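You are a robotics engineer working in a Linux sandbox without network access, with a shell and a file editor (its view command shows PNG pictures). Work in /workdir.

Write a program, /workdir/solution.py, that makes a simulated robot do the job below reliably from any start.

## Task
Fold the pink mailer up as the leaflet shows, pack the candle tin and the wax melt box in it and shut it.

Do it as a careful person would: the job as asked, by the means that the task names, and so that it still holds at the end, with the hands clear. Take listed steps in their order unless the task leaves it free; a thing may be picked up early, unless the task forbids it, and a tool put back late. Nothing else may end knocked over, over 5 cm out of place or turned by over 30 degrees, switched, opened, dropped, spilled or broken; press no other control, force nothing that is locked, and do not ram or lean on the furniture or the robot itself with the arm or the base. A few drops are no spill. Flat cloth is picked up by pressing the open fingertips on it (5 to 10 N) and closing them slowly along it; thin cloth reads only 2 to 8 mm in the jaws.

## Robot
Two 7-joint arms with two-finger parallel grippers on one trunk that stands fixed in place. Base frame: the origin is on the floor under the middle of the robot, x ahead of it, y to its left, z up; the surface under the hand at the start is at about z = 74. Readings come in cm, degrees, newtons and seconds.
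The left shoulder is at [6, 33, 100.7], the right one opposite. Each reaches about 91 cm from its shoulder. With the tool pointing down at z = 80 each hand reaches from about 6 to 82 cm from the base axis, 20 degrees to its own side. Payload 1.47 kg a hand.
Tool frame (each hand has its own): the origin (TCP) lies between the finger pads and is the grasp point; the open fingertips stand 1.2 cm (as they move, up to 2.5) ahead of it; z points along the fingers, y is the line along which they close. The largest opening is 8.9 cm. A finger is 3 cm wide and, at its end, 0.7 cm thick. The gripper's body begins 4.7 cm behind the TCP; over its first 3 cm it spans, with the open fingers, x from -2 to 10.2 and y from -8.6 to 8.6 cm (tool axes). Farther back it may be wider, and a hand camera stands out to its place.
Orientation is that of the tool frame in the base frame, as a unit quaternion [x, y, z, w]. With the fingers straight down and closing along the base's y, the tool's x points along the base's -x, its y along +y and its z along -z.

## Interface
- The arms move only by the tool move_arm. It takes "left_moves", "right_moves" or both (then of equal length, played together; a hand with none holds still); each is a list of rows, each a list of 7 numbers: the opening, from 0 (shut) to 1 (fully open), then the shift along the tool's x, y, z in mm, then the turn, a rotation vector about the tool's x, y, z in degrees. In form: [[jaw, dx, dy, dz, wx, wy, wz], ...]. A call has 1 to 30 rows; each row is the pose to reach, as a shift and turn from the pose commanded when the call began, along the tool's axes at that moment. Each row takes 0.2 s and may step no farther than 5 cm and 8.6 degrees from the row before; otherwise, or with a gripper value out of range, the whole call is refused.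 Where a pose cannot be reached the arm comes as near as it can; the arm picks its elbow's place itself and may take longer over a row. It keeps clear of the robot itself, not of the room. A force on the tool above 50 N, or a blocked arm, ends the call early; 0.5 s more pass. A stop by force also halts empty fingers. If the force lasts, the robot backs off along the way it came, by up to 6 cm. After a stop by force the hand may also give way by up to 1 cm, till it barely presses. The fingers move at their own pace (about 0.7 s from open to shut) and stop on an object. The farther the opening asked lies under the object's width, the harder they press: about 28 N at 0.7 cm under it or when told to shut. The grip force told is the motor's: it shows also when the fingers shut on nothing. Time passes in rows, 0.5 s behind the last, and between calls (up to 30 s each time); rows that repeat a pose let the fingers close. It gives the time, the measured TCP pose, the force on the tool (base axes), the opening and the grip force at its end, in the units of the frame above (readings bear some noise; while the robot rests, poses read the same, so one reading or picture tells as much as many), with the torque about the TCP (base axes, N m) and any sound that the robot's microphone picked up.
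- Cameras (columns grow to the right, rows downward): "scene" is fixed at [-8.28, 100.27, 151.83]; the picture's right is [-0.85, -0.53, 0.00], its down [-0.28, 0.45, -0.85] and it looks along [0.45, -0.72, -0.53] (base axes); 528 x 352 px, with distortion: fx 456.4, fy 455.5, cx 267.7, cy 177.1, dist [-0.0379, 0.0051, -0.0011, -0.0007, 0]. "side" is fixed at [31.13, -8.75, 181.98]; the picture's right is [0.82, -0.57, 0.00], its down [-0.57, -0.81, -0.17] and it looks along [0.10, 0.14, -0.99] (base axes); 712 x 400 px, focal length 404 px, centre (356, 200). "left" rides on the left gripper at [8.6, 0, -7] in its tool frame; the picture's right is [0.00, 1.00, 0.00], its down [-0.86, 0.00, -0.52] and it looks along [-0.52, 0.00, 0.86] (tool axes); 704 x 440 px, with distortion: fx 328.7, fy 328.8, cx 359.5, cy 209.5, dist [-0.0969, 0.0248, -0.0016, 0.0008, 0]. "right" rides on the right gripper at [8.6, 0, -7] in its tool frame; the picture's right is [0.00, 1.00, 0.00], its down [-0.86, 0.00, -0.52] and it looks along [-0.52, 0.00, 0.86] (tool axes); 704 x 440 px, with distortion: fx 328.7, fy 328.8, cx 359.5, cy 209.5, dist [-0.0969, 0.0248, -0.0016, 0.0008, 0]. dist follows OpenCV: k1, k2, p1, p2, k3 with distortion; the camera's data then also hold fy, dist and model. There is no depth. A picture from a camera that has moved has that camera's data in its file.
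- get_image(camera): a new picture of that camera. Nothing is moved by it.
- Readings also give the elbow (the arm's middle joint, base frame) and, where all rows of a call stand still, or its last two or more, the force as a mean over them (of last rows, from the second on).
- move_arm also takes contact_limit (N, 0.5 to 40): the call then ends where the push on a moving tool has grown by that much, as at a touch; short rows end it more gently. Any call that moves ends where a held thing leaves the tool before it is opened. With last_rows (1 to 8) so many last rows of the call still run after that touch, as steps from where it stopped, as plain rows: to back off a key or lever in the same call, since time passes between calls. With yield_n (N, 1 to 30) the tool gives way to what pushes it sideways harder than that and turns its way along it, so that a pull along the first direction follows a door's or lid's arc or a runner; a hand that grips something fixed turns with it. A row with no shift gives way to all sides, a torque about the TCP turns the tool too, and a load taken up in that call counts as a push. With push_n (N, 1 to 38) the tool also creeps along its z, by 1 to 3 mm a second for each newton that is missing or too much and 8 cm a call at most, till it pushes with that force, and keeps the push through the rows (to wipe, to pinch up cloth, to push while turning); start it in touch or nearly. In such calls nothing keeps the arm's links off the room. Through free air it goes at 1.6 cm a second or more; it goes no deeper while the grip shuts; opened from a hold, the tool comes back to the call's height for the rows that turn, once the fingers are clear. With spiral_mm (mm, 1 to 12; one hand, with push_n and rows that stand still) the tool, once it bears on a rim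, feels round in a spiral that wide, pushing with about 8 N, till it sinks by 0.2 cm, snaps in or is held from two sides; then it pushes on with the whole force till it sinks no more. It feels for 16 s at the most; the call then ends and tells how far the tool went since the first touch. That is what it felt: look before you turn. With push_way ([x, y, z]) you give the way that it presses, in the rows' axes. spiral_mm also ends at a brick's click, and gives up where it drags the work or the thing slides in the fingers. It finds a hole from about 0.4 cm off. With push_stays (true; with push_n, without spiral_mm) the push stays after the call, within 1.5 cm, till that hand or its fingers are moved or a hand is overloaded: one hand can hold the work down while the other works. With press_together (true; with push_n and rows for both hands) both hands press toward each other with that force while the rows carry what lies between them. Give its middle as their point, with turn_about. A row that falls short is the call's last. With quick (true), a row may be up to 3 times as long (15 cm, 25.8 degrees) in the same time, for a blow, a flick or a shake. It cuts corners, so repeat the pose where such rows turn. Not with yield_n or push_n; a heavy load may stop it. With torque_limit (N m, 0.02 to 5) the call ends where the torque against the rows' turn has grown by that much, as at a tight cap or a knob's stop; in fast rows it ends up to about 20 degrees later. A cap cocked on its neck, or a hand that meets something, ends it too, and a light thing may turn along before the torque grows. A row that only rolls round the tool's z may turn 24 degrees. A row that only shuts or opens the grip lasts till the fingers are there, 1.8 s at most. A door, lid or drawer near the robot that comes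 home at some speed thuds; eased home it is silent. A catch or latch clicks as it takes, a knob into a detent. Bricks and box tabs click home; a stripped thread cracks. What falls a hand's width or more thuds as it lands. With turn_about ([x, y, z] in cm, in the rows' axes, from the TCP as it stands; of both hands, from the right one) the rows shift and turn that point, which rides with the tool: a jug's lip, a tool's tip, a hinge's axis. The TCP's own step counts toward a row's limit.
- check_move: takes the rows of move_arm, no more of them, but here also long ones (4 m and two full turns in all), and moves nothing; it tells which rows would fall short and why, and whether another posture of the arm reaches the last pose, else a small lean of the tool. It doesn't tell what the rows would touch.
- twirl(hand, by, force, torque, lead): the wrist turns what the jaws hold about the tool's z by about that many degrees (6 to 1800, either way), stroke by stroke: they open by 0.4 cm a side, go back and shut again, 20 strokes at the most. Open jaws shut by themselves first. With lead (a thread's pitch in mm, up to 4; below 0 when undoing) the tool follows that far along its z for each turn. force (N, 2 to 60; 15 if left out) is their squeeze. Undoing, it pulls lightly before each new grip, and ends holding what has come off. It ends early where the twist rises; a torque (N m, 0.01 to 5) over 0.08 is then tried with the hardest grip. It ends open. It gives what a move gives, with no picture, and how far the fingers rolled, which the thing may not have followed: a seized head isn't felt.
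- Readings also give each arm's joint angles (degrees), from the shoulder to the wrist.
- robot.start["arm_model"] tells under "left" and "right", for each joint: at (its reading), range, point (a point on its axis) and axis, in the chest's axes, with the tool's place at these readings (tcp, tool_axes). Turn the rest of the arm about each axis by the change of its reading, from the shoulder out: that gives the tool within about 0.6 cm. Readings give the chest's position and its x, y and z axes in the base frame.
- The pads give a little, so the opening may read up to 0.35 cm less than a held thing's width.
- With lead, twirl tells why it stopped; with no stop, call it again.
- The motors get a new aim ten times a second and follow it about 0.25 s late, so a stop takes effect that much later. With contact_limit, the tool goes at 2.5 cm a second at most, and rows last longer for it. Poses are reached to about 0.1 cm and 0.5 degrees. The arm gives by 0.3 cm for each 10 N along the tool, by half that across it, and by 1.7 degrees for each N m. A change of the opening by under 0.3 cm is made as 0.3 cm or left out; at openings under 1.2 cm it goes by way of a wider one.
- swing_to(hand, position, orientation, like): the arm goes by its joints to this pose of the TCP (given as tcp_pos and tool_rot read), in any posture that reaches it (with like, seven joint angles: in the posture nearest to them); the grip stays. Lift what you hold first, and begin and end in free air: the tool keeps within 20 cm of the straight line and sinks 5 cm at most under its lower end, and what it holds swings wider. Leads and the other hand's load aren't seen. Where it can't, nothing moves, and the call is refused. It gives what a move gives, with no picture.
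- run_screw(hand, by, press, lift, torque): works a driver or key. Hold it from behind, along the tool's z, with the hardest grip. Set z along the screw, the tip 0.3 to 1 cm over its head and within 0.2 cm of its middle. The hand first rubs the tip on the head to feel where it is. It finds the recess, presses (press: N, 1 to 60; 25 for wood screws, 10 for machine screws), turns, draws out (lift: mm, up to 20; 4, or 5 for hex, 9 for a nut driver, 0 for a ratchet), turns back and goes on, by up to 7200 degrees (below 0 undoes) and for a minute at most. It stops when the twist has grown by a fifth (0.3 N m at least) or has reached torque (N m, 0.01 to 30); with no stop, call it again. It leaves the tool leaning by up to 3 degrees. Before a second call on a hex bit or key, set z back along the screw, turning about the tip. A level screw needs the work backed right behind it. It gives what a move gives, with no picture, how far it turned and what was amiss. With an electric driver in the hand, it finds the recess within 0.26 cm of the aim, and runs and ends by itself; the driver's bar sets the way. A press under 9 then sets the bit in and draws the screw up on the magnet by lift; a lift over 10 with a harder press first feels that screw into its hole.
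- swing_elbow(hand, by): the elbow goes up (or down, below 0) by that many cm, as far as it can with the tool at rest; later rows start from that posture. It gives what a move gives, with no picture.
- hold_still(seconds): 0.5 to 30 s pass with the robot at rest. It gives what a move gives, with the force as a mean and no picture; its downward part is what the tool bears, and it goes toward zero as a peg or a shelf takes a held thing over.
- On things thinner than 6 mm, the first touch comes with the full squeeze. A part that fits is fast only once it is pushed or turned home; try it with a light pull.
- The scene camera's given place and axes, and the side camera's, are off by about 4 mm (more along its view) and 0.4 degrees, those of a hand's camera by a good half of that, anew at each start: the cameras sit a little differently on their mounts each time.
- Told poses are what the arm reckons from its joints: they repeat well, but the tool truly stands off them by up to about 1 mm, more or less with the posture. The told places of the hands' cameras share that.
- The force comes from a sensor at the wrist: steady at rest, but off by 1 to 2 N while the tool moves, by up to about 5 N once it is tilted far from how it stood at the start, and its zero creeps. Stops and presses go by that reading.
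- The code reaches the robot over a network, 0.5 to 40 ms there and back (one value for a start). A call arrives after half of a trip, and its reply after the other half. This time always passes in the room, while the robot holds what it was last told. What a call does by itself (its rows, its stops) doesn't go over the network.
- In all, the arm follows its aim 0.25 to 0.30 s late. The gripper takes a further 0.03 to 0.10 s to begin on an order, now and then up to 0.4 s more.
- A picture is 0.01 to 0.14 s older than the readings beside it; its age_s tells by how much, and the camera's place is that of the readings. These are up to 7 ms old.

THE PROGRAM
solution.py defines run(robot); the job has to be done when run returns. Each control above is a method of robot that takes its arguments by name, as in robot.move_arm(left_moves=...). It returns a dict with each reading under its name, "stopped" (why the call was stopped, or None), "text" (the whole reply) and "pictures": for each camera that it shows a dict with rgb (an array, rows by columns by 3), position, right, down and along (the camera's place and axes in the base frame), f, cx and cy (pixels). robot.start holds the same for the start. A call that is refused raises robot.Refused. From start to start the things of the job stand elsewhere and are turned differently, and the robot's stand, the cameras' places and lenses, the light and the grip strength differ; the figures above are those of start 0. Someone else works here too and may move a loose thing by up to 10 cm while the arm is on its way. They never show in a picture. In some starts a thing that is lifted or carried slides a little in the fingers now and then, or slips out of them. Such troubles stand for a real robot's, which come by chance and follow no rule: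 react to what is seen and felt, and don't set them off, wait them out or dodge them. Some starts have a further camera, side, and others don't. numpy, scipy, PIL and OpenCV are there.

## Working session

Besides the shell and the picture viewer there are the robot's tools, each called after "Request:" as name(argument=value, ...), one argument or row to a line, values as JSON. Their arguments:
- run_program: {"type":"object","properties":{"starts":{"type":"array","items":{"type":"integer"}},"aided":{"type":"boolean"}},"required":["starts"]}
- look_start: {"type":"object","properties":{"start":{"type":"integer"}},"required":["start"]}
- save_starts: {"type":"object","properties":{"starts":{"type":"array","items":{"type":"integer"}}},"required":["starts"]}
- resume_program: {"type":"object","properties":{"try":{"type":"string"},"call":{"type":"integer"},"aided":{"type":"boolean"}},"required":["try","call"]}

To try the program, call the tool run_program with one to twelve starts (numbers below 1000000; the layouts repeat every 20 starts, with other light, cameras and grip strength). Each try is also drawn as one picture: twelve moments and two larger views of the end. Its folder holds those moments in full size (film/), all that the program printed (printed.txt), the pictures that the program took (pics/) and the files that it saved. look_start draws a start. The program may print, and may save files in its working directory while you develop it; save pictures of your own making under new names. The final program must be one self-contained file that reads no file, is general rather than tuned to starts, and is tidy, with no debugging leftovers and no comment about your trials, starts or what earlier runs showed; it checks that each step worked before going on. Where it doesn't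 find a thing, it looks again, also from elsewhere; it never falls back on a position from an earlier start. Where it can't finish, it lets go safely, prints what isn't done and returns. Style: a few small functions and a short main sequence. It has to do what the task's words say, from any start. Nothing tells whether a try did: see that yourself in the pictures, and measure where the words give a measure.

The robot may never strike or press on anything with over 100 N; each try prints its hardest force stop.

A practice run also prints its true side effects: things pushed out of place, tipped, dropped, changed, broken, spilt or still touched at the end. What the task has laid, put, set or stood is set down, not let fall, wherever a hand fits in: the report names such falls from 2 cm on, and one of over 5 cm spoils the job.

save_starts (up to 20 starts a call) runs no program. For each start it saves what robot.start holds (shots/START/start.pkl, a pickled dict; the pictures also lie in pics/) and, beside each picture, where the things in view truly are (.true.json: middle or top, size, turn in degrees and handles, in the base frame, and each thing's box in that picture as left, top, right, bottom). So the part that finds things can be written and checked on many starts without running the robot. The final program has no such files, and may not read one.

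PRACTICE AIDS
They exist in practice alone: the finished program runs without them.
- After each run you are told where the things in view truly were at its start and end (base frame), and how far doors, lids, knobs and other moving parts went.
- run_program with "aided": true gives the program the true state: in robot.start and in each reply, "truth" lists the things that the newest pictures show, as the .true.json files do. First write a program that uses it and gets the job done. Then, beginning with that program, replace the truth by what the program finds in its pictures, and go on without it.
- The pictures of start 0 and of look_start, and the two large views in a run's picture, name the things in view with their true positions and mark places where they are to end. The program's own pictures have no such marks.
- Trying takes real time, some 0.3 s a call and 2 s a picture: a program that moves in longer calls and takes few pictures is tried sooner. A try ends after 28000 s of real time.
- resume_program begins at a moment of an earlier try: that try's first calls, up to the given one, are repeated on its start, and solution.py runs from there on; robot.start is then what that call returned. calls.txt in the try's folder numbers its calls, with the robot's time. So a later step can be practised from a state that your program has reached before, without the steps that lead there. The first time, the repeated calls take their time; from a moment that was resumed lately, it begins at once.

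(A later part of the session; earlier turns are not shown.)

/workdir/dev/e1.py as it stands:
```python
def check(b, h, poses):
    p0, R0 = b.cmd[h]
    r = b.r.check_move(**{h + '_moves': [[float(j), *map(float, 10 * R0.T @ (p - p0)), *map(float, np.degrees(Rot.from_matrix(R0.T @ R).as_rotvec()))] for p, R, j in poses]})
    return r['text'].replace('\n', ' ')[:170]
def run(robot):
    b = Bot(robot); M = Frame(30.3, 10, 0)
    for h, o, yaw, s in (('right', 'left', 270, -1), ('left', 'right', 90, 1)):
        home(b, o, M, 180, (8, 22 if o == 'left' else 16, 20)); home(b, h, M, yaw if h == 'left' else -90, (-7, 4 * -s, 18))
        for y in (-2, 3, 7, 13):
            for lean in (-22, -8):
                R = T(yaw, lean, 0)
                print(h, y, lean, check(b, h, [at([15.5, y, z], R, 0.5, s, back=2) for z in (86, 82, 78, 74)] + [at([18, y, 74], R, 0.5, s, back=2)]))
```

```bash
cd /workdir && cat dev/lib2.py dev/stages.py dev/mk.sh
```

```text
SIDE = {'left': 1, 'right': -1}
def heading(R): return np.degrees(np.arctan2(-R[1, 0], -R[0, 0]))
def home(b, h, M, yaw, where=(-2, 24, 20)):
    """Swing the hand, elbow up, to its waiting place beside the mailer."""
    s = SIDE[h]; p = M(where[0], s * where[1], where[2]); R = M.R @ T(yaw); az = np.degrees(np.arctan2(p[1] - 33 * s, p[0] - 6))
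    q7 = (s * (M.yaw + yaw - az)) % 360 - 180; q = b.last[h + '_joint angles']
    if b.cmd[h][0][2] < 86: b.move(**{h: (np.r_[b.cmd[h][0][:2], 86], None, None)})
    if abs(q[2]) < 45 and abs(q[4]) < 100 and abs(q[6] - q7) < 60: b.move(**{h: (p, R, None)}); return
    b.call('swing_to', hand=h, position=list(map(float, p)), orientation=list(map(float, Rot.from_matrix(R).as_quat())), like=[-s * az, 5, 0, 120, 0, 60, float(q7)])
    b.cmd[h] = b.pose(h)
def drag(b, M, G):
    for _ in range(5):
        far = max(np.linalg.norm(G(6, v) - M(6, v)) for v in (-12, 12))
        if np.abs((G.o - M.o) * [1, 0.5, 0]).max() < 0.7 and abs(G.yaw - M.yaw) < 3: break
        u = np.clip(50 - (M.o[0] + G.o[0]) / 2, 0, 9); gain = min(1.3 + 0.4 / far, 14 / far)
        def both(F, z): return {h: at(F(u, 11.5 * SIDE[h], z), F.R @ T(180), 0.0) for h in HANDS}
        b.move(**{h: [both(M, 4)[h], both(M, 0.6)[h]] for h in HANDS})
        b.move(**{h: [STAY] * 3 for h in HANDS}, push_n=7)
        z = {h: b.cmd[h][0][2] - both(M, 0)[h][0][2] for h in HANDS}
        way = [Frame(*(M.o + t * (G.o - M.o))[:2], M.yaw + t * (G.yaw - M.yaw)) for t in np.linspace(0, gain, int(gain * far / 1.0) + 3)[1:]]
        b.move(**{h: [both(F, z[h])[h] for F in way] + [STAY] for h in HANDS}, push_n=7)
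        b.move(**{h: (b.cmd[h][0] + 10 * Z, None, None) for h in HANDS}); M = locate(b)
    return M
def touch(P, n, R, j, side=0, x=0.0):
    """Pose whose finger (side; 0 = both) touches the plane through P from outside; n points into the card."""
    g = 4.44 * j; t = tiplen(j)
    K = np.array([(a, s * (g + y), t - d) for a in (-1.55, 1.55) for s in ((side,) if side else (1, -1)) for y, d in ((0, 0), (0.7, 0), (1.3, 0.8))])
    ref = np.array([x, side * (g + 0.35), t])
    return (P - R @ ref - n * ((K - ref) @ R.T @ n).max(), R, j)
def hold(b, h, P, R, force=15):
    q = touch(P, -Z, R, 0.0)
    b.move(**{h: [(q[0] + 9 * Z, R, 0.0), (q[0] + 0.7 * Z, R, 0.0)]})
    p, d = bear(b, h, force, 2.0)
    b.move(**{h: [(p + d, None, None)] * 2})
def lift(b, h, by=10): b.move(**{h: (b.cmd[h][0] + by * Z, None, None)})
def ray(a): return np.array([-np.cos(np.radians(a)), 0, np.sin(np.radians(a))])
def nudge(F, yaw, E, a, lean, s, j=0.0, deeper=0.0):
    """Leading finger against a flap of angle a whose edge is at E (in F), reaching s past that edge."""
    e = max(a, 90 + lean); n = ray(e + 90)
    return touch(F(*(E - 0.15 * ray(a + 90) - s * ray(e) + deeper * n)), F.R @ n, F.R @ T(yaw, lean, 0), j, -1 if yaw % 360 == 90 else 1)
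def front_wall(b, M):
    F = sub(M, -5.65, -3.2, 0); R = F.R @ T(270, -22, 0); C = np.array([0, 0, 0.15])
    def pose(a, deeper=0.0):
        s = np.interp(a, [0, 40], [2.0, 1.6]); P = C + (deeper - 0.15) * ray(a + 90)
        if a < 68: return at(F(*(P + 6.85 * ray(a))), R, 0.5, -1, back=s, out=-deeper * (a < 45))
        return at(F(*(P + (6.85 - s) * ray(a))), R, 0.5, -1)
    q = pose(0); out = -F.R @ X
    b.move(right=[(q[0] + 2.2 * out + 9 * Z, R, 0.5), (q[0] + 2.2 * out, R, 0.5), (q[0] + 0.5 * out, R, 0.5)] + [pose(a, 0.2) for a in [*np.arange(0, 50, 5), *np.linspace(50, 130, 9), 136, 140]] + [STAY])
    wait(b, 7); print('front', b.force('right'))
    b.move(right=[pose(a) for a in np.linspace(130, 70, 7)]); lift(b, 'right', 9)
def back_wall(b, M):
    g = (*b.cmd['left'], 0.0); H = M(23.51, 0, 0.15); C = M(5.65, 0, 0.15)
    def pose(a, w, r=17.86):
        q = turned(g, H, -M.R @ Y, w - 75); return (q[0] + C + r * M.R @ ray(180 - a) - H, q[1], 0.0)
    w = lambda a: np.interp(a, [0, 75, 140], [75, 100, 103])
    r = 17.9
    for a0, a1 in ((0, 120), (120, 143)):
        b.move(left=[pose(a, w(a), r) for a in np.linspace(a0, a1, int((a1 - a0) / 5) + 1)[1:]] + [STAY])
    wait(b, 7)
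    b.move(left=[pose(a, 103, r) for a in np.linspace(135, 83, 9)] + [pose(83, 90, r), STAY])
    b.move(left=[(None, None, 0.4)] * 2 + [(b.cmd['left'][0] + 6 * Z, None, 0.4)])
def ear(b, h, M, end, wall, top=140, dwell=5):
    """end: -1 front, +1 back. wall: that wall's angle."""
    s = SIDE[h]; up = M.R @ (ray(wall) * [-end, 1, 1]); inward = M.R @ (ray(wall + 90) * [-end, 1, 1]); out = s * M.R @ Y
    H = M(end * 5.65, s * 9, 0.15) + 3.6 * up
    def pose(a, off=0.0):
        c, n = np.cos(np.radians(a)), np.sin(np.radians(a)); N = c * inward - n * out
        R = M.R @ rot(Z, s * end * np.interp(a, [60, 150], [0, 15])) @ T(90 * s, 0, 58 * s)
        return touch(H + 3.8 * (c * out + n * inward) - (0.15 + off) * N, N, R, 0.0, x=1.55)
    q = pose(0, 0.9)
    b.move(**{h: [(q[0] + 8 * out + 6 * Z, q[1], 0.0), (q[0] + 3 * out + 1 * Z, q[1], 0.0), q] + [pose(a) for a in np.linspace(0, top, 13)] + [STAY]})
    wait(b, dwell); q = pose(70, 0.5)
    b.move(**{h: [pose(a) for a in np.linspace(top, 70, 6)] + [(q[0] + 7 * out + 4 * Z, q[1], 0.0)]})
def side_wall(b, h, M, th0=18):
    s = SIDE[h]; F = sub(M, 0, 9.33 * s, -90 * s); yaw = 90 * s % 360; o = 1 if yaw == 90 else -1
    def edge(a, be): return np.array([0, 0, 0.15]) + 6.9 * ray(a) + 0.68 * ray(a + be / 2) + 6.74 * ray(a + be)
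    def pose(a, be, lean, over, j=0.0, deeper=0.0): return nudge(F, yaw, edge(a, be), a + be, lean, over, j, deeper)
    def astride(be, lean, over, gap):
        j = 0.5
        for _ in range(6):
            p, R, _j = pose(90, be, lean, over, j); u = F.inv(p + R @ [0, o * 4.44 * j, tiplen(j)])[0]
            j = float(np.clip(j + (u + 0.15 + gap) / 8.88 / np.cos(np.radians(lean)), 0, 1))
        return pose(90, be, lean, over, j)
    q = pose(0, th0, -25, 1.0, deeper=-1.0)
    b.move(**{h: [(q[0] + 9 * Z, q[1], 0.0), (q[0] + 2 * Z, q[1], 0.0), (q[0] + 0.6 * Z, q[1], 0.0), pose(0, th0, -25, 1.0)] + [pose(a, th0 + 37 * min(1, a / 70), np.interp(a, [0, 30], [-25, -35]), np.interp(a, [0, 25], [1.0, 2.3]), deeper=0.15) for a in [*np.arange(3, 24, 3), *np.linspace(24, 90, 10)]] + [STAY]}); angles(b, 'A', (h,))
    b.move(**{h: [pose(90, 65, -35, 2.3, 0.2), pose(90, 70, -35, 2.3, 0.4), astride(75, -35, 2.3, 0.8), STAY]}); angles(b, 'B', (h,))
    b.move(**{h: [astride(be, np.interp(be, [75, 130], [-35, 0]), 2.3, np.interp(be, [75, 120], [0.8, 0.2])) for be in np.linspace(75, 150, 11)[1:]] + [STAY]}); angles(b, 'C', (h,))
    q = astride(150, 0, 2.3, 0.0); z = F.inv(q[0])[2] + tiplen(q[2])*0
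    b.move(**{h: [(F(w / 2 - 0.15 if w > 1 else 0.34, 0, z), q[1], w / 8.88) for w in (2.6, 2.2, 1.8, 1.4, 1.0, 0.5, 0.0, 0.0, 0.0)]}); angles(b, 'D', (h,)); print(b.last[h + '_opening'], b.last[h + '_grasp_force'])
def let_go(b, h):
    b.move(**{h: [(None, None, 0.35)] * 3})
    lift(b, h, 9)
EDGE = {42.1: 25, 40.6: 30}
def prised(b, name, h, where, L, yaw):
    for _ in range(3):
        M = locate(b)
        if prise(b, h, sub(M, *where), L, yaw): return
    raise Short(name)
def s0(b):
    M = locate(b); b.edge = edge = EDGE.get(round(M.o[0], 1), 20); G = Frame(np.clip(41, edge + 6.5, edge + 10.3), 10, 0)
    home(b, 'right', M, -180, (7, 16, 14)); home(b, 'left', M, 180, (7, 14, 14))
    M = drag(b, M, G)
    home(b, 'left', M, 270, (8, 10, 14)); home(b, 'right', M, -90, (-10, 8, 14))
    hold(b, 'left', M(2.5, 5.5, 0.3), M.R @ T(270, 30, 0), 18); front_wall(b, M); lift(b, 'left'); M = locate(b, 'FW')
def s1(b):
    M = locate(b); G = Frame(min(41.3, getattr(b, 'edge', 25) + 16.5), 9, 0)
    home(b, 'left', M, 180, (7, 14, 14)); home(b, 'right', M, -180, (7, 16, 14)); M = drag(b, M, G)
    if M.o[0] < 39:
        home(b, 'left', M, 180, (8, 36, 22)); prised(b, 'LI', 'right', (0, 16.91, -90), 6.74, 270)
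        home(b, 'right', G, -180, (-4, 42, 28)); home(b, "left", M, 180, (4, 0, 16))
    else:
        home(b, 'right', G, -180, (-4, 42, 28)); home(b, "left", M, 180, (0, 16, 14)); prised(b, 'LI', "left", (0, 16.91, -90), 6.74, 270)
    prised(b, 'RI', 'left', (0, -16.91, 90), 6.74, 90)
def s2(b):
    M = locate(b); home(b, 'left', M, 90, (12, 2, 16)); home(b, 'right', M, -180, (2, 26, 18)); log = []
    for _ in range(7):
        M = locate(b, cams=('scene', 'left')); th = b.ang['tuck flap']; log.append(th)
        if th > 28: break
        prise(b, 'left', sub(M, 23.51, 0, 180), 6.24, 270, th if th > 3 else 0, 45 if th > 3 else 26, 3)
    print('tuck', log); seize(b, 'left', sub(M, 23.51, 0, 180), 6.24, 270, th - 2); M = locate(b)
    hold(b, 'right', M(2.5, -14.5, 0.3), M.R @ T(180, 0, -30)); back_wall(b, M); lift(b, 'right'); b.move(left=(M(2, 24, 29), None, None)); M = locate(b, 'BW')
def s3(b):
    M = locate(b, 's3')
    for h, o in (('left', 'right'), ('right', 'left')):
        s = SIDE[h]; home(b, h, M, 90 * s); home(b, o, M, 90 * s, (-1, 20, 20))
        hold(b, o, M(0, -4.5 * s, 0.3), M.R @ T(90 * s, 0, -12 * s))
        ear(b, h, M, 1, 77); ear(b, h, M, -1, 80); lift(b, o, 12); M = locate(b)
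def s4(b):
    M = locate(b, 's4'); home(b, 'right', M, 0); home(b, 'left', M, 270, (-1, 14, 16))
    hold(b, 'left', M(0, 5.5, 0.3), M.R @ T(270, 0, 12))
    side_wall(b, 'right', M); lift(b, 'left', 12); M = locate(b, 'side')
def s5(b):
    M = locate(b, 's5'); home(b, 'left', M, 0)
    side_wall(b, 'left', M); let_go(b, 'left'); let_go(b, 'right'); M = locate(b, 'side')
def run(robot):
    b = Bot(robot)
    try:
        for s in STAGES: globals()['s' + s](b); print('== stage', s, 'ends at call', b.n)
    except Short as e: print('SHORT', e)
STAGES = '012'
cd /workdir; (cat dev/lib0.py dev/lib1.py dev/lib2.py; if [ -n "$1" ]; then cat dev/stages.py; echo "STAGES = '$1'"; else cat dev/e1.py; fi) > solution.py
```

Request:
run_program(
  starts=[19,16],
  aided=true,
)

```text
start 19: the program ran to its end; ended at 340 s after 157 calls; force stops 0; side effects: none; picture: runs/045_start19/film.png
truly, at the start (base frame, cm): pink mailer middle [42.1, 11.2, 74.1], turned -82.0 degrees; candle tin middle [33.5, -20.5, 75.3], turned -38.0 degrees; pink mailer inside top [42.5, 11.2, 74.3], turned -82.0 degrees; wax melt box middle [53.2, -18.7, 75.0], turned -15.0 degrees; grooved post middle [48.7, -44.0, 80.8], turned -90.0 degrees; lantern roof middle [59.9, -38.0, 76.7], turned -90.0 degrees; grooved post middle [44.2, -44.0, 80.8], turned -90.0 degrees; grooved post middle [39.7, -44.0, 80.8], turned -90.0 degrees; pink mailer left outer wall middle [40.3, 23.8, 74.1], turned to -0.0 degrees (shut 90.0, open 0.0); red pillar candle middle [35.9, -34.0, 77.5], turned 90.0 degrees; pink mailer left wall top middle [39.8, 27.6, 74.1], turned to 0.0 degrees (shut 90.0, open 0.0); pink mailer left back ear middle [49.4, 23.8, 74.1], turned to 0.0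 degrees (shut 90.0, open 0.0); pink mailer left front ear middle [31.6, 21.3, 74.1], turned to -0.0 degrees (shut 90.0, open 0.0); pink mailer left inner wall middle [39.2, 31.3, 74.1], turned to 0.0 degrees (shut 90.0, open 0.0); pink mailer back wall middle [51.2, 12.5, 74.1], turned to -0.0 degrees (shut 90.0, open 0.0); post holder middle [41.9, -44.0, 75.2], turned -90.0 degrees
truly, at the end (base frame, cm): pink mailer middle [39.7, 8.8, 74.1], turned -90.0 degrees; candle tin middle [33.5, -20.5, 75.3], turned -38.0 degrees; pink mailer inside top [40.1, 8.8, 74.3], turned -90.0 degrees; wax melt box middle [53.2, -18.7, 75.0], turned -15.0 degrees; pink mailer right inner wall middle [39.8, -5.9, 82.0], turned to 63.7 degrees (shut 90.0, open 0.0); pink mailer left inner wall middle [39.7, 23.7, 81.9], turned to 63.3 degrees (shut 90.0, open 0.0); pink mailer left lid wing middle [49.5, 19.6, 85.8], turned to 0.1 degrees (shut 90.0, open 0.0); pink mailer right lid wing middle [49.6, -1.9, 85.8], turned to 0.3 degrees (shut 90.0, open 0.0); pink mailer right front ear middle [35.6, -0.7, 78.0], turned to 77.9 degrees (shut 90.0, open 0.0); pink mailer right back ear middle [44.2, -0.8, 78.1], turned to 74.3 degrees (shut 90.0, open 0.0); pink mailer left back ear middle [44.2, 18.4, 78.1], turned to 76.3 degrees (shut 90.0, open 0.0); pink mailer left front ear middle [35.6, 18.3, 78.0], turned to 77.6 degrees (shut 90.0, open 0.0); pink mailer right wall top middle [39.8, -6.3, 78.5], turned to 0.9 degrees (shut 90.0, open 0.0); pink mailer left wall top middle [39.7, 24.0, 78.4], turned to 1.0 degrees (shut 90.0, open 0.0); pink mailer right outer wall middle [39.8, -3.3, 76.2], turned to 36.7 degrees (shut 90.0, open 0.0); pink mailer left outer wall middle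 [39.7, 21.0, 76.2], turned to 35.9 degrees (shut 90.0, open 0.0)
truly, parts that move: pink mailer left outer wall turns from 90 (shut) to 0 (open) degrees: -0 at the start, -0.1 to 80.2 on the way, 35.9 at the end; pink mailer left wall top turns from 90 (shut) to 0 (open) degrees: 0 at the start, -1 to 13.3 on the way, 1 at the end; pink mailer left back ear turns from 90 (shut) to 0 (open) degrees: 0 at the start, -1.1 to 134.4 on the way, 76.3 at the end; pink mailer left front ear turns from 90 (shut) to 0 (open) degrees: -0 at the start, -5.7 to 135.3 on the way, 77.6 at the end; pink mailer left inner wall turns from 90 (shut) to 0 (open) degrees: 0 at the start, 0 to 108.4 on the way, 63.3 at the end; pink mailer back wall turns from 90 (shut) to 0 (open) degrees: -0 at the start, -0 to 136.9 on the way, 69.9 at the end; pink mailer right back ear turns from 90 (shut) to 0 (open) degrees: 0 at the start, -3.2 to 133.5 on the way, 74.3 at the end; pink mailer right wall top turns from 90 (shut) to 0 (open) degrees: 0 at the start, -1 to 13.2 on the way, 0.9 at the end
ll 45
tuck [-0.0, 10.3, 22.7, 30.7]
[93] BW t=189.4 [39.8, 8.8, 74.2] -90.0 0 BW=77.2 FW=79.9 LIW=17.6 lid=1.2 RBE=-1.1 RFE=-0.8 RIW=15.6 RWT=1.3 TF=1.8 FL [-0.1  0.5  0.1] FR [-0.1  0.4 -0.3]
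== stage 2 ends at call 93
[94] s3 t=189.4 [39.8, 8.8, 74.2] -90.0 0 BW=77.2 FW=79.9 LIW=17.6 lid=1.2 RBE=-1.1 RFE=-0.8 RIW=15.6 RWT=1.3 TF=1.8 FL [-0.1  0.5  0.1] FR [-0.1  0.4 -0.3]
== stage 3 ends at call 124
[125] s4 t=271.4 [39.7, 8.8, 74.2] -90.0 0 BW=71.2 FW=76.3 LBE=77.7 LFE=78.8 lid=0.9 RBE=76.9 RFE=78.3 RIW=15.7 RWT=1.1 TF=1.6 FL [0.  0.4 0.4] FR [-0.1  0.5 -0.1]
[134] A t=287.5 [39.8, 8.8, 74.1] -90.0 0 BW=70.4 FW=76.2 LBE=77.7 LFE=78.1 LWT=-0.8 RBE=85.4 RFE=86.4 RIW=61.9 ROW=79.9 RWT=13.2 FL [ 1.1 -0.8 12.3] FR [0.4 0.1 1.4]
[136] B t=288.9 [39.8, 8.8, 74.1] -90.0 0 BW=70.5 FW=76.2 LBE=77.7 LFE=78.1 LWT=-0.8 RBE=71.3 RFE=78.3 RIW=102.2 ROW=50.0 RWT=11.0 FL [ 1.1 -0.5 12.4] FR [0.9 0.1 3.3]
[138] C t=291.6 [39.8, 8.8, 74.1] -90.0 0 BW=68.9 FW=76.7 LBE=77.7 LFE=77.6 LWT=-0.8 RBE=88.0 RFE=78.9 RIW=103.5 ROW=57.4 RWT=8.9 FL [ 1.9 -0.3 11.5] FR [0.  4.6 9.1]
[140] D t=303.8 [39.8, 8.8, 74.1] -90.0 0 BW=70.8 FW=76.6 LBE=77.7 LFE=77.7 LWT=-0.8 RBE=68.1 RFE=78.0 RIW=106.1 ROW=44.4 RWT=8.6 FL [ 1.28 -0.36 12.14] FR [0.14 1.07 6.16]
3.01 12.4
[142] side t=305.1 [39.8, 8.8, 74.1] -90.0 0 BW=70.8 FW=76.2 LBE=77.7 LFE=77.2 RBE=68.3 RFE=78.0 RIW=106.2 ROW=44.5 RWT=8.5 FL [0.2 0.4 0. ] FR [-0.1  0.6  6.5]
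== stage 4 ends at call 142
[143] s5 t=305.1 [39.8, 8.8, 74.1] -90.0 0 BW=70.8 FW=76.2 LBE=77.7 LFE=77.2 RBE=68.3 RFE=78.0 RIW=106.2 ROW=44.5 RWT=8.5 FL [0.2 0.4 0. ] FR [-0.1  0.6  6.5]
[146] A t=316.8 [39.7, 8.6, 74.1] -90.0 0 LBE=85.6 LFE=86.3 LIW=61.7 LOW=80.2 LWT=13.3 RBE=71.9 RFE=77.9 RIW=106.6 ROW=45.7 RWT=8.0 FL [0.6 0.9 2. ] FR [0.1 0.7 5. ]
[148] B t=318.1 [39.7, 8.6, 74.1] -90.0 0 LBE=71.5 LFE=78.8 LIW=102.1 LOW=50.3 LWT=11.0 RBE=71.9 RFE=77.9 RIW=106.7 ROW=45.7 RWT=7.9 FL [1.6 1.9 4. ] FR [0.1 0.  5. ]
[150] C t=320.9 [39.7, 8.7, 74.1] -90.0 0 BW=70.5 FW=75.3 LBE=84.0 LFE=77.7 LIW=103.3 LOW=56.4 LWT=8.9 RBE=71.4 RFE=77.9 RIW=106.7 ROW=45.4 RWT=7.9 FL [ 0.  -3.1  8.8] FR [0.  0.3 4.9]
[152] D t=333.3 [39.7, 8.7, 74.1] -90.0 0 LBE=68.4 LFE=77.6 LIW=106.2 LOW=44.4 LWT=8.5 RBE=72.0 RFE=77.9 RIW=106.8 ROW=45.3 RWT=7.9 FL [0.66 0.35 5.19] FR [0.08 0.36 4.98]
3.01 13.8
[157] side t=339.6 [39.7, 8.8, 74.1] -90.0 0 LBE=76.3 LFE=77.6 LIW=63.3 LOW=35.9 LWT=1.0 RBE=74.3 RFE=77.9 RIW=63.7 ROW=36.7 RWT=0.9 FL [0.2 0.4 0. ] FR [-0.1  0.3 -0.1]
== stage 5 ends at call 157

start 16: the program ran to its end; ended at 325 s after 156 calls; force stops 0; side effects: none; picture: runs/045_start16/film.png
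truly, at the start (base frame, cm): pink mailer middle [33.8, 10.5, 74.1], turned -100.0 degrees; candle tin middle [31.8, -26.0, 75.3], turned 49.0 degrees; pink mailer inside top [34.2, 10.4, 74.3], turned -100.0 degrees; wax melt box middle [43.0, -22.6, 75.0], turned -169.0 degrees; pink mailer left back ear middle [44.7, 20.2, 74.1], turned to 0.0 degrees (shut 90.0, open 0.0); pink mailer back wall middle [42.8, 8.9, 74.1], turned to -0.0 degrees (shut 90.0, open 0.0); pink mailer left outer wall middle [36.1, 23.1, 74.1], turned to -0.0 degrees (shut 90.0, open 0.0); pink mailer left lid wing middle [53.5, 17.8, 74.1], turned to 0.0 degrees (shut 90.0, open 0.0); pink mailer left wall top middle [36.8, 26.8, 74.1], turned to 0.0 degrees (shut 90.0, open 0.0); pink mailer lid middle [51.6, 7.3, 74.1], turned to -0.0 degrees (shut 90.0, open 0.0); pink mailer right inner wall middle [30.2, -9.5, 74.1], turned to 0.0 degrees (shut 90.0, open 0.0); pink mailer left inner wall middle [37.5, 30.5, 74.1], turned to 0.0 degrees (shut 90.0, open 0.0); red pillar candle middle [30.9, -44.0, 77.5], turned 90.0 degrees; pink mailer right wall top middle [30.9, -5.8, 74.1], turned to 0.0 degrees (shut 90.0, open 0.0); pink mailer left front ear middle [27.1, 23.4, 74.1], turned to -0.0 degrees (shut 90.0, open 0.0); pink mailer right back ear middle [40.6, -2.4, 74.1], turned to 0.0 degrees (shut 90.0, open 0.0)
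truly, at the end (base frame, cm): pink mailer middle [34.6, 8.5, 74.1], turned -90.0 degrees; candle tin middle [31.8, -26.0, 75.3], turned 49.0 degrees; pink mailer inside top [35.0, 8.5, 74.3], turned -90.0 degrees; wax melt box middle [43.0, -22.6, 75.0], turned -169.0 degrees; pink mailer right inner wall middle [34.7, -6.2, 82.0], turned to 63.8 degrees (shut 90.0, open 0.0); pink mailer right lid wing middle [44.4, -2.2, 85.9], turned to 0.2 degrees (shut 90.0, open 0.0); pink mailer left lid wing middle [44.3, 19.3, 85.8], turned to 0.1 degrees (shut 90.0, open 0.0); pink mailer left back ear middle [39.0, 18.1, 78.1], turned to 77.3 degrees (shut 90.0, open 0.0); pink mailer right back ear middle [39.1, -1.1, 78.1], turned to 76.0 degrees (shut 90.0, open 0.0); pink mailer right wall top middle [34.7, -6.6, 78.5], turned to 1.0 degrees (shut 90.0, open 0.0); pink mailer right outer wall middle [34.7, -3.6, 76.2], turned to 36.7 degrees (shut 90.0, open 0.0); pink mailer lid middle [44.3, 8.5, 85.9], turned to 0.6 degrees (shut 90.0, open 0.0); pink mailer left outer wall middle [34.6, 21.3, 74.2], turned to 0.1 degrees (shut 90.0, open 0.0); pink mailer back wall middle [41.4, 8.5, 77.4], turned to 70.7 degrees (shut 90.0, open 0.0); pink mailer tuck flap middle [47.0, 8.6, 94.0], turned to 1.0 degrees (shut 90.0, open 0.0); pink mailer left wall top middle [34.6, 25.1, 74.2], turned to -1.1 degrees (shut 90.0, open 0.0)
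truly, parts that move: pink mailer left back ear turns from 90 (shut) to 0 (open) degrees: 0 at the start, -1.1 to 135.1 on the way, 77.3 at the end; pink mailer back wall turns from 90 (shut) to 0 (open) degrees: -0 at the start, -0 to 137.2 on the way, 70.7 at the end; pink mailer left outer wall turns from 90 (shut) to 0 (open) degrees: -0 at the start, -0.1 to 0.1 on the way, 0.1 at the end; pink mailer left lid wing turns from 90 (shut) to 0 (open) degrees: 0 at the start, 0 to 0.1 on the way, 0.1 at the end; pink mailer left wall top turns from 90 (shut) to 0 (open) degrees: 0 at the start, -1.2 to 3.5 on the way, -1.1 at the end; pink mailer lid turns from 90 (shut) to 0 (open) degrees: -0 at the start, -0.1 to 7.5 on the way, 0.6 at the end; pink mailer right inner wall turns from 90 (shut) to 0 (open) degrees: 0 at the start, 0 to 108.6 on the way, 63.8 at the end; pink mailer left inner wall turns from 90 (shut) to 0 (open) degrees: 0 at the start, 0 to 42.2 on the way, 17 at the end
91.0 0  FL [-0.4 -0.5 -0.3] FR [-0.2  0.   0.3]
== stage 0 ends at call 20
== stage 1 ends at call 46
  # 57 stopped in row 20 (left hand): the held thing left the tool; 
FAILED   prise k=16 lever=-0.81 | f=[-4.01  0.43 14.9 ] o=6.04 g=9.9 | f=[ 0.19 -0.25  8.19] o=5.76 g=0.0
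tuck [-0.0, 5.6, 21.0, 30.2]
[92] BW t=181.2 [34.7, 8.5, 74.2] -90.0 0 BW=77.4 LIW=17.0 lid=1.3 RBE=-1.1 RFE=1.0 RIW=15.0 RWT=1.2 TF=1.2 FL [-0.7 -0.3  0.3] FR [ 0.2  0.1 -0.3]
== stage 2 ends at call 92
[93] s3 t=181.2 [34.7, 8.5, 74.2] -90.0 0 BW=77.4 LIW=17.0 lid=1.3 RBE=-1.1 RFE=1.0 RIW=15.0 RWT=1.2 TF=1.2 FL [-0.7 -0.3  0.3] FR [ 0.2  0.1 -0.3]
== stage 3 ends at call 123
[124] s4 t=265.8 [34.6, 8.4, 74.1] -89.0 0 BW=72.8 LBE=78.0 lid=0.9 RBE=77.2 RFE=0.9 RIW=15.0 RWT=1.1 TF=1.1 FL [-0.5  0.1  0.4] FR [ 0.4  0.4 -0.7]
[133] A t=282.7 [34.6, 8.5, 74.1] -89.0 0 BW=71.4 LBE=78.0 lid=0.9 RBE=85.8 RIW=61.6 ROW=80.4 RWT=12.9 FL [ 1.3  1.1 10.6] FR [ 0.6 -0.1  1.1]
[135] B t=284.1 [34.6, 8.5, 74.1] -89.0 0 BW=71.6 LBE=77.9 RBE=72.0 RFE=0.9 RIW=102.1 ROW=49.8 RWT=11.1 FL [ 1.2  1.3 10.8] FR [ 0.6 -0.4  3. ]
[137] C t=286.8 [34.6, 8.5, 74.1] -89.0 0 BW=70.3 LBE=77.9 RBE=88.9 RFE=0.9 RIW=103.6 ROW=56.5 RWT=9.1 FL [ 1.1  1.3 11. ] FR [0.5 0.7 6.8]
[139] D t=299.1 [34.6, 8.5, 74.1] -89.0 0 BW=71.7 LBE=77.9 RBE=69.0 RFE=0.9 RIW=105.9 ROW=44.6 RWT=8.8 FL [ 1.12  0.77 10.64] FR [0.46 0.49 4.67]
3.0 12.9
[141] side t=300.2 [34.6, 8.5, 74.1] -89.0 0 BW=71.7 LBE=77.9 RBE=69.1 RFE=0.9 RIW=105.9 ROW=44.7 RWT=8.7 TF=1.0 FL [-0.5 -0.2  0.6] FR [0.5 0.5 4.8]
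== stage 4 ends at call 141
[142] s5 t=300.2 [34.6, 8.5, 74.1] -89.0 0 BW=71.7 LBE=77.9 RBE=69.1 RFE=0.9 RIW=105.9 ROW=44.7 RWT=8.7 TF=1.0 FL [-0.5 -0.2  0.6] FR [0.5 0.5 4.8]
[145] A t=311.6 [34.5, 8.4, 74.1] -89.0 0 BW=71.4 LBE=77.9 RBE=71.3 RFE=0.9 RIW=106.6 ROW=45.1 RWT=8.1 FL [ 0.  -0.3  0.1] FR [0.1 0.4 4.9]
[147] B t=313.0 [34.5, 8.4, 74.1] -89.0 0 BW=71.4 LBE=77.9 LWT=-1.2 RBE=71.4 RFE=0.9 RIW=106.7 ROW=45.1 RWT=8.1 FL [-0.1 -0.3  0. ] FR [0.2 0.3 5. ]
[149] C t=315.8 [34.6, 8.4, 74.1] -89.0 0 BW=71.4 LBE=74.9 LWT=-1.2 RBE=71.7 RFE=0.9 RIW=106.9 ROW=44.9 RWT=7.9 FL [-1.6  0.2  1.7] FR [ 0.  -0.2  4.9]
[151] D t=318.9 [34.6, 8.4, 74.1] -90.0 0 BW=71.4 LBE=77.3 LWT=-1.1 RBE=72.1 RFE=0.9 RIW=106.9 ROW=45.0 RWT=7.9 FL [-0.47 -0.27  0.25] FR [0.19 0.11 4.92]
0.0 22.5
[156] side t=324.9 [34.6, 8.5, 74.1] -90.0 0 BW=70.7 LBE=77.3 LWT=-1.1 RBE=76.0 RIW=63.8 ROW=36.7 RWT=1.0 TF=1.0 FL [-0.4 -0.2 -0.1] FR [-0.1  0.1 -0.3]
== stage 5 ends at call 156
```

View /workdir/runs/045_start19/film.png

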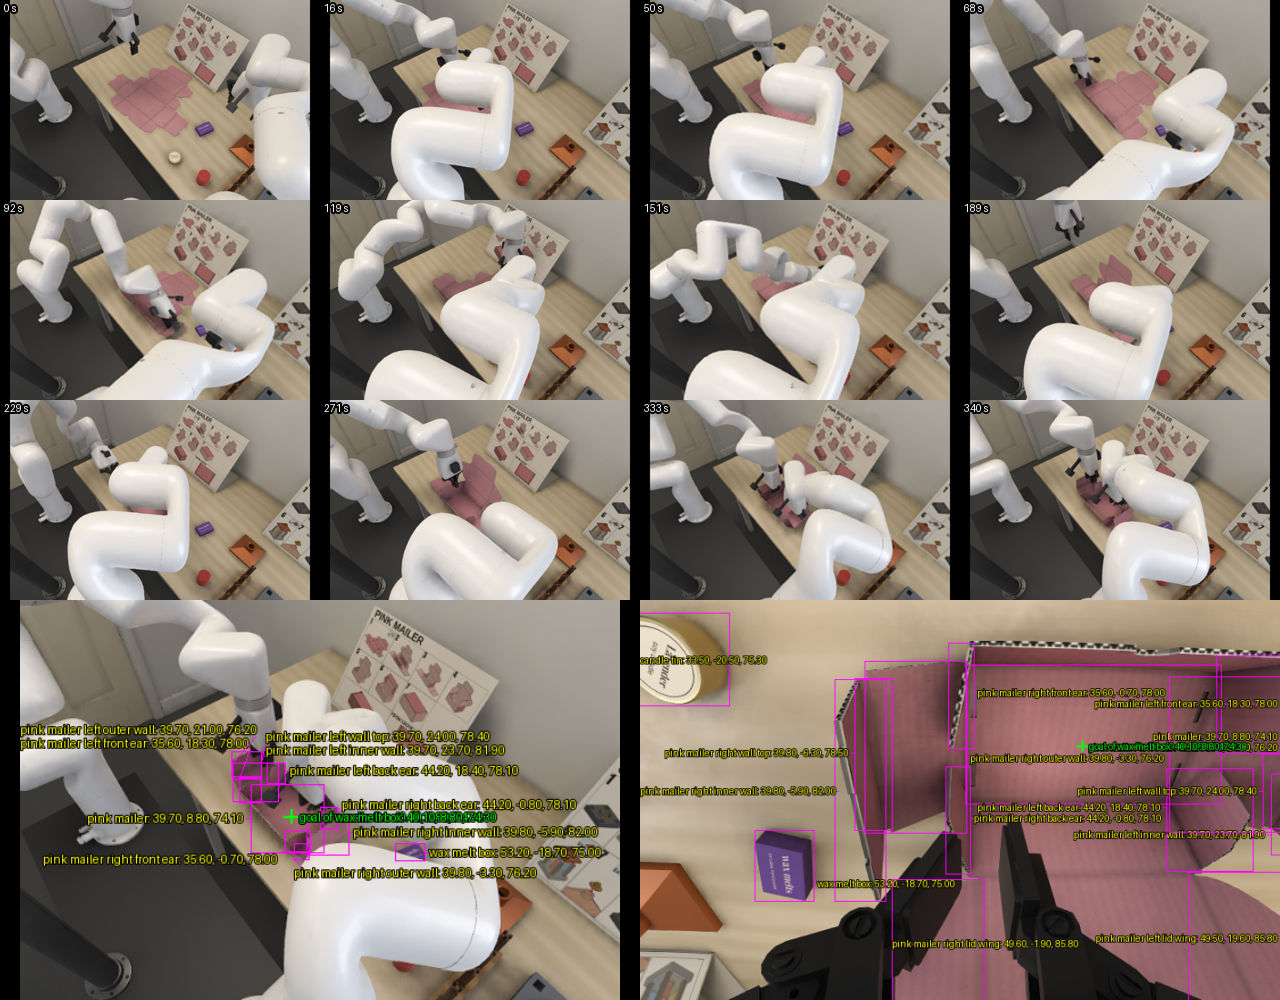

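```bash
cd /workdir && cat runs/045_start19/printed.txt | head -30; echo; head -20 runs/045_start16/printed.txt; ls runs/045_start19 runs/045_start19/pics runs/045_start19/film
```

```text
front [-3.56 -2.14  4.41]
[20] FW t=44.0 [35.8, 9.8, 74.2] -88.0 0 FW=80.9 LFE=-0.9 RFE=-0.9 FL [-0.4  0.5 -1.1] FR [ 0.   0.  -0.2]
== stage 0 ends at call 20
== stage 1 ends at call 45
tuck [-0.0, 10.3, 22.7, 30.7]
[93] BW t=189.4 [39.8, 8.8, 74.2] -90.0 0 BW=77.2 FW=79.9 LIW=17.6 lid=1.2 RBE=-1.1 RFE=-0.8 RIW=15.6 RWT=1.3 TF=1.8 FL [-0.1  0.5  0.1] FR [-0.1  0.4 -0.3]
== stage 2 ends at call 93
[94] s3 t=189.4 [39.8, 8.8, 74.2] -90.0 0 BW=77.2 FW=79.9 LIW=17.6 lid=1.2 RBE=-1.1 RFE=-0.8 RIW=15.6 RWT=1.3 TF=1.8 FL [-0.1  0.5  0.1] FR [-0.1  0.4 -0.3]
== stage 3 ends at call 124
[125] s4 t=271.4 [39.7, 8.8, 74.2] -90.0 0 BW=71.2 FW=76.3 LBE=77.7 LFE=78.8 lid=0.9 RBE=76.9 RFE=78.3 RIW=15.7 RWT=1.1 TF=1.6 FL [0.  0.4 0.4] FR [-0.1  0.5 -0.1]
[134] A t=287.5 [39.8, 8.8, 74.1] -90.0 0 BW=70.4 FW=76.2 LBE=77.7 LFE=78.1 LWT=-0.8 RBE=85.4 RFE=86.4 RIW=61.9 ROW=79.9 RWT=13.2 FL [ 1.1 -0.8 12.3] FR [0.4 0.1 1.4]
[136] B t=288.9 [39.8, 8.8, 74.1] -90.0 0 BW=70.5 FW=76.2 LBE=77.7 LFE=78.1 LWT=-0.8 RBE=71.3 RFE=78.3 RIW=102.2 ROW=50.0 RWT=11.0 FL [ 1.1 -0.5 12.4] FR [0.9 0.1 3.3]
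[138] C t=291.6 [39.8, 8.8, 74.1] -90.0 0 BW=68.9 FW=76.7 LBE=77.7 LFE=77.6 LWT=-0.8 RBE=88.0 RFE=78.9 RIW=103.5 ROW=57.4 RWT=8.9 FL [ 1.9 -0.3 11.5] FR [0.  4.6 9.1]
[140] D t=303.8 [39.8, 8.8, 74.1] -90.0 0 BW=70.8 FW=76.6 LBE=77.7 LFE=77.7 LWT=-0.8 RBE=68.1 RFE=78.0 RIW=106.1 ROW=44.4 RWT=8.6 FL [ 1.28 -0.36 12.14] FR [0.14 1.07 6.16]
3.01 12.4
[142] side t=305.1 [39.8, 8.8, 74.1] -90.0 0 BW=70.8 FW=76.2 LBE=77.7 LFE=77.2 RBE=68.3 RFE=78.0 RIW=106.2 ROW=44.5 RWT=8.5 FL [0.2 0.4 0. ] FR [-0.1  0.6  6.5]
== stage 4 ends at call 142
[143] s5 t=305.1 [39.8, 8.8, 74.1] -90.0 0 BW=70.8 FW=76.2 LBE=77.7 LFE=77.2 RBE=68.3 RFE=78.0 RIW=106.2 ROW=44.5 RWT=8.5 FL [0.2 0.4 0. ] FR [-0.1  0.6  6.5]
[146] A t=316.8 [39.7, 8.6, 74.1] -90.0 0 LBE=85.6 LFE=86.3 LIW=61.7 LOW=80.2 LWT=13.3 RBE=71.9 RFE=77.9 RIW=106.6 ROW=45.7 RWT=8.0 FL [0.6 0.9 2. ] FR [0.1 0.7 5. ]
[148] B t=318.1 [39.7, 8.6, 74.1] -90.0 0 LBE=71.5 LFE=78.8 LIW=102.1 LOW=50.3 LWT=11.0 RBE=71.9 RFE=77.9 RIW=106.7 ROW=45.7 RWT=7.9 FL [1.6 1.9 4. ] FR [0.1 0.  5. ]
[150] C t=320.9 [39.7, 8.7, 74.1] -90.0 0 BW=70.5 FW=75.3 LBE=84.0 LFE=77.7 LIW=103.3 LOW=56.4 LWT=8.9 RBE=71.4 RFE=77.9 RIW=106.7 ROW=45.4 RWT=7.9 FL [ 0.  -3.1  8.8] FR [0.  0.3 4.9]
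[152] D t=333.3 [39.7, 8.7, 74.1] -90.0 0 LBE=68.4 LFE=77.6 LIW=106.2 LOW=44.4 LWT=8.5 RBE=72.0 RFE=77.9 RIW=106.8 ROW=45.3 RWT=7.9 FL [0.66 0.35 5.19] FR [0.08 0.36 4.98]
3.01 13.8
[157] side t=339.6 [39.7, 8.8, 74.1] -90.0 0 LBE=76.3 LFE=77.6 LIW=63.3 LOW=35.9 LWT=1.0 RBE=74.3 RFE=77.9 RIW=63.7 ROW=36.7 RWT=0.9 FL [0.2 0.4 0. ] FR [-0.1  0.3 -0.1]
== stage 5 ends at call 157

  # 15 right hand out of reach, approached as far as the arm can: row 5 (row 5: the arm would meet the robot's body; short by 1.8 cm and 0.0 degrees) | stopped in row 6 (right hand): the arm was blocked (arm
front [-0.22  0.04  0.22]
[20] FW t=38.1 [30.6, 10.3, 74.1] -91.0 0  FL [-0.4 -0.5 -0.3] FR [-0.2  0.   0.3]
== stage 0 ends at call 20
== stage 1 ends at call 46
  # 57 stopped in row 20 (left hand): the held thing left the tool; 
FAILED   prise k=16 lever=-0.81 | f=[-4.01  0.43 14.9 ] o=6.04 g=9.9 | f=[ 0.19 -0.25  8.19] o=5.76 g=0.0
tuck [-0.0, 5.6, 21.0, 30.2]
[92] BW t=181.2 [34.7, 8.5, 74.2] -90.0 0 BW=77.4 LIW=17.0 lid=1.3 RBE=-1.1 RFE=1.0 RIW=15.0 RWT=1.2 TF=1.2 FL [-0.7 -0.3  0.3] FR [ 0.2  0.1 -0.3]
== stage 2 ends at call 92
[93] s3 t=181.2 [34.7, 8.5, 74.2] -90.0 0 BW=77.4 LIW=17.0 lid=1.3 RBE=-1.1 RFE=1.0 RIW=15.0 RWT=1.2 TF=1.2 FL [-0.7 -0.3  0.3] FR [ 0.2  0.1 -0.3]
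== stage 3 ends at call 123
[124] s4 t=265.8 [34.6, 8.4, 74.1] -89.0 0 BW=72.8 LBE=78.0 lid=0.9 RBE=77.2 RFE=0.9 RIW=15.0 RWT=1.1 TF=1.1 FL [-0.5  0.1  0.4] FR [ 0.4  0.4 -0.7]
[133] A t=282.7 [34.6, 8.5, 74.1] -89.0 0 BW=71.4 LBE=78.0 lid=0.9 RBE=85.8 RIW=61.6 ROW=80.4 RWT=12.9 FL [ 1.3  1.1 10.6] FR [ 0.6 -0.1  1.1]
[135] B t=284.1 [34.6, 8.5, 74.1] -89.0 0 BW=71.6 LBE=77.9 RBE=72.0 RFE=0.9 RIW=102.1 ROW=49.8 RWT=11.1 FL [ 1.2  1.3 10.8] FR [ 0.6 -0.4  3. ]
[137] C t=286.8 [34.6, 8.5, 74.1] -89.0 0 BW=70.3 LBE=77.9 RBE=88.9 RFE=0.9 RIW=103.6 ROW=56.5 RWT=9.1 FL [ 1.1  1.3 11. ] FR [0.5 0.7 6.8]
[139] D t=299.1 [34.6, 8.5, 74.1] -89.0 0 BW=71.7 LBE=77.9 RBE=69.0 RFE=0.9 RIW=105.9 ROW=44.6 RWT=8.8 FL [ 1.12  0.77 10.64] FR [0.46 0.49 4.67]
3.0 12.9
[141] side t=300.2 [34.6, 8.5, 74.1] -89.0 0 BW=71.7 LBE=77.9 RBE=69.1 RFE=0.9 RIW=105.9 ROW=44.7 RWT=8.7 TF=1.0 FL [-0.5 -0.2  0.6] FR [0.5 0.5 4.8]
== stage 4 ends at call 141
runs/045_start19:
calls.txt
film
film.png
log.txt
pics
printed.txt
solution.py

runs/045_start19/film:
00_0s.png
01_16s.png
02_50s.png
03_68s.png
04_92s.png
05_119s.png
06_151s.png
07_189s.png
08_229s.png
09_271s.png
10_333s.png
11_340s.png

runs/045_start19/pics:
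000_left.json
000_left.png
000_right.json
000_right.png
000_scene.json
000_scene.png
000_side.json
000_side.png
001_scene.json
001_scene.png
010_scene.json
010_scene.png
025_scene.json
025_scene.png
026_scene.json
026_scene.png
036_scene.json
036_scene.png
039_scene.json
039_scene.png
048_scene.json
048_scene.png
057_scene.json
057_scene.png
062_scene.json
062_scene.png
063_left.json
063_left.png
073_scene.json
073_scene.png
074_left.json
074_left.png
085_scene.json
085_scene.png
086_left.json
086_left.png
095_scene.json
095_scene.png
096_left.json
096_left.png
098_scene.json
098_scene.png
112_scene.json
112_scene.png
113_scene.json
113_scene.png
131_scene.json
131_scene.png
149_scene.json
149_scene.png
150_scene.json
150_scene.png
160_right.json
160_right.png
162_right.json
162_right.png
164_right.json
164_right.png
167_right.json
167_right.png
169_scene.json
169_scene.png
170_scene.json
170_scene.png
173_left.json
173_left.png
175_left.json
175_left.png
177_left.json
177_left.png
180_left.json
180_left.png
185_scene.json
185_scene.png
```

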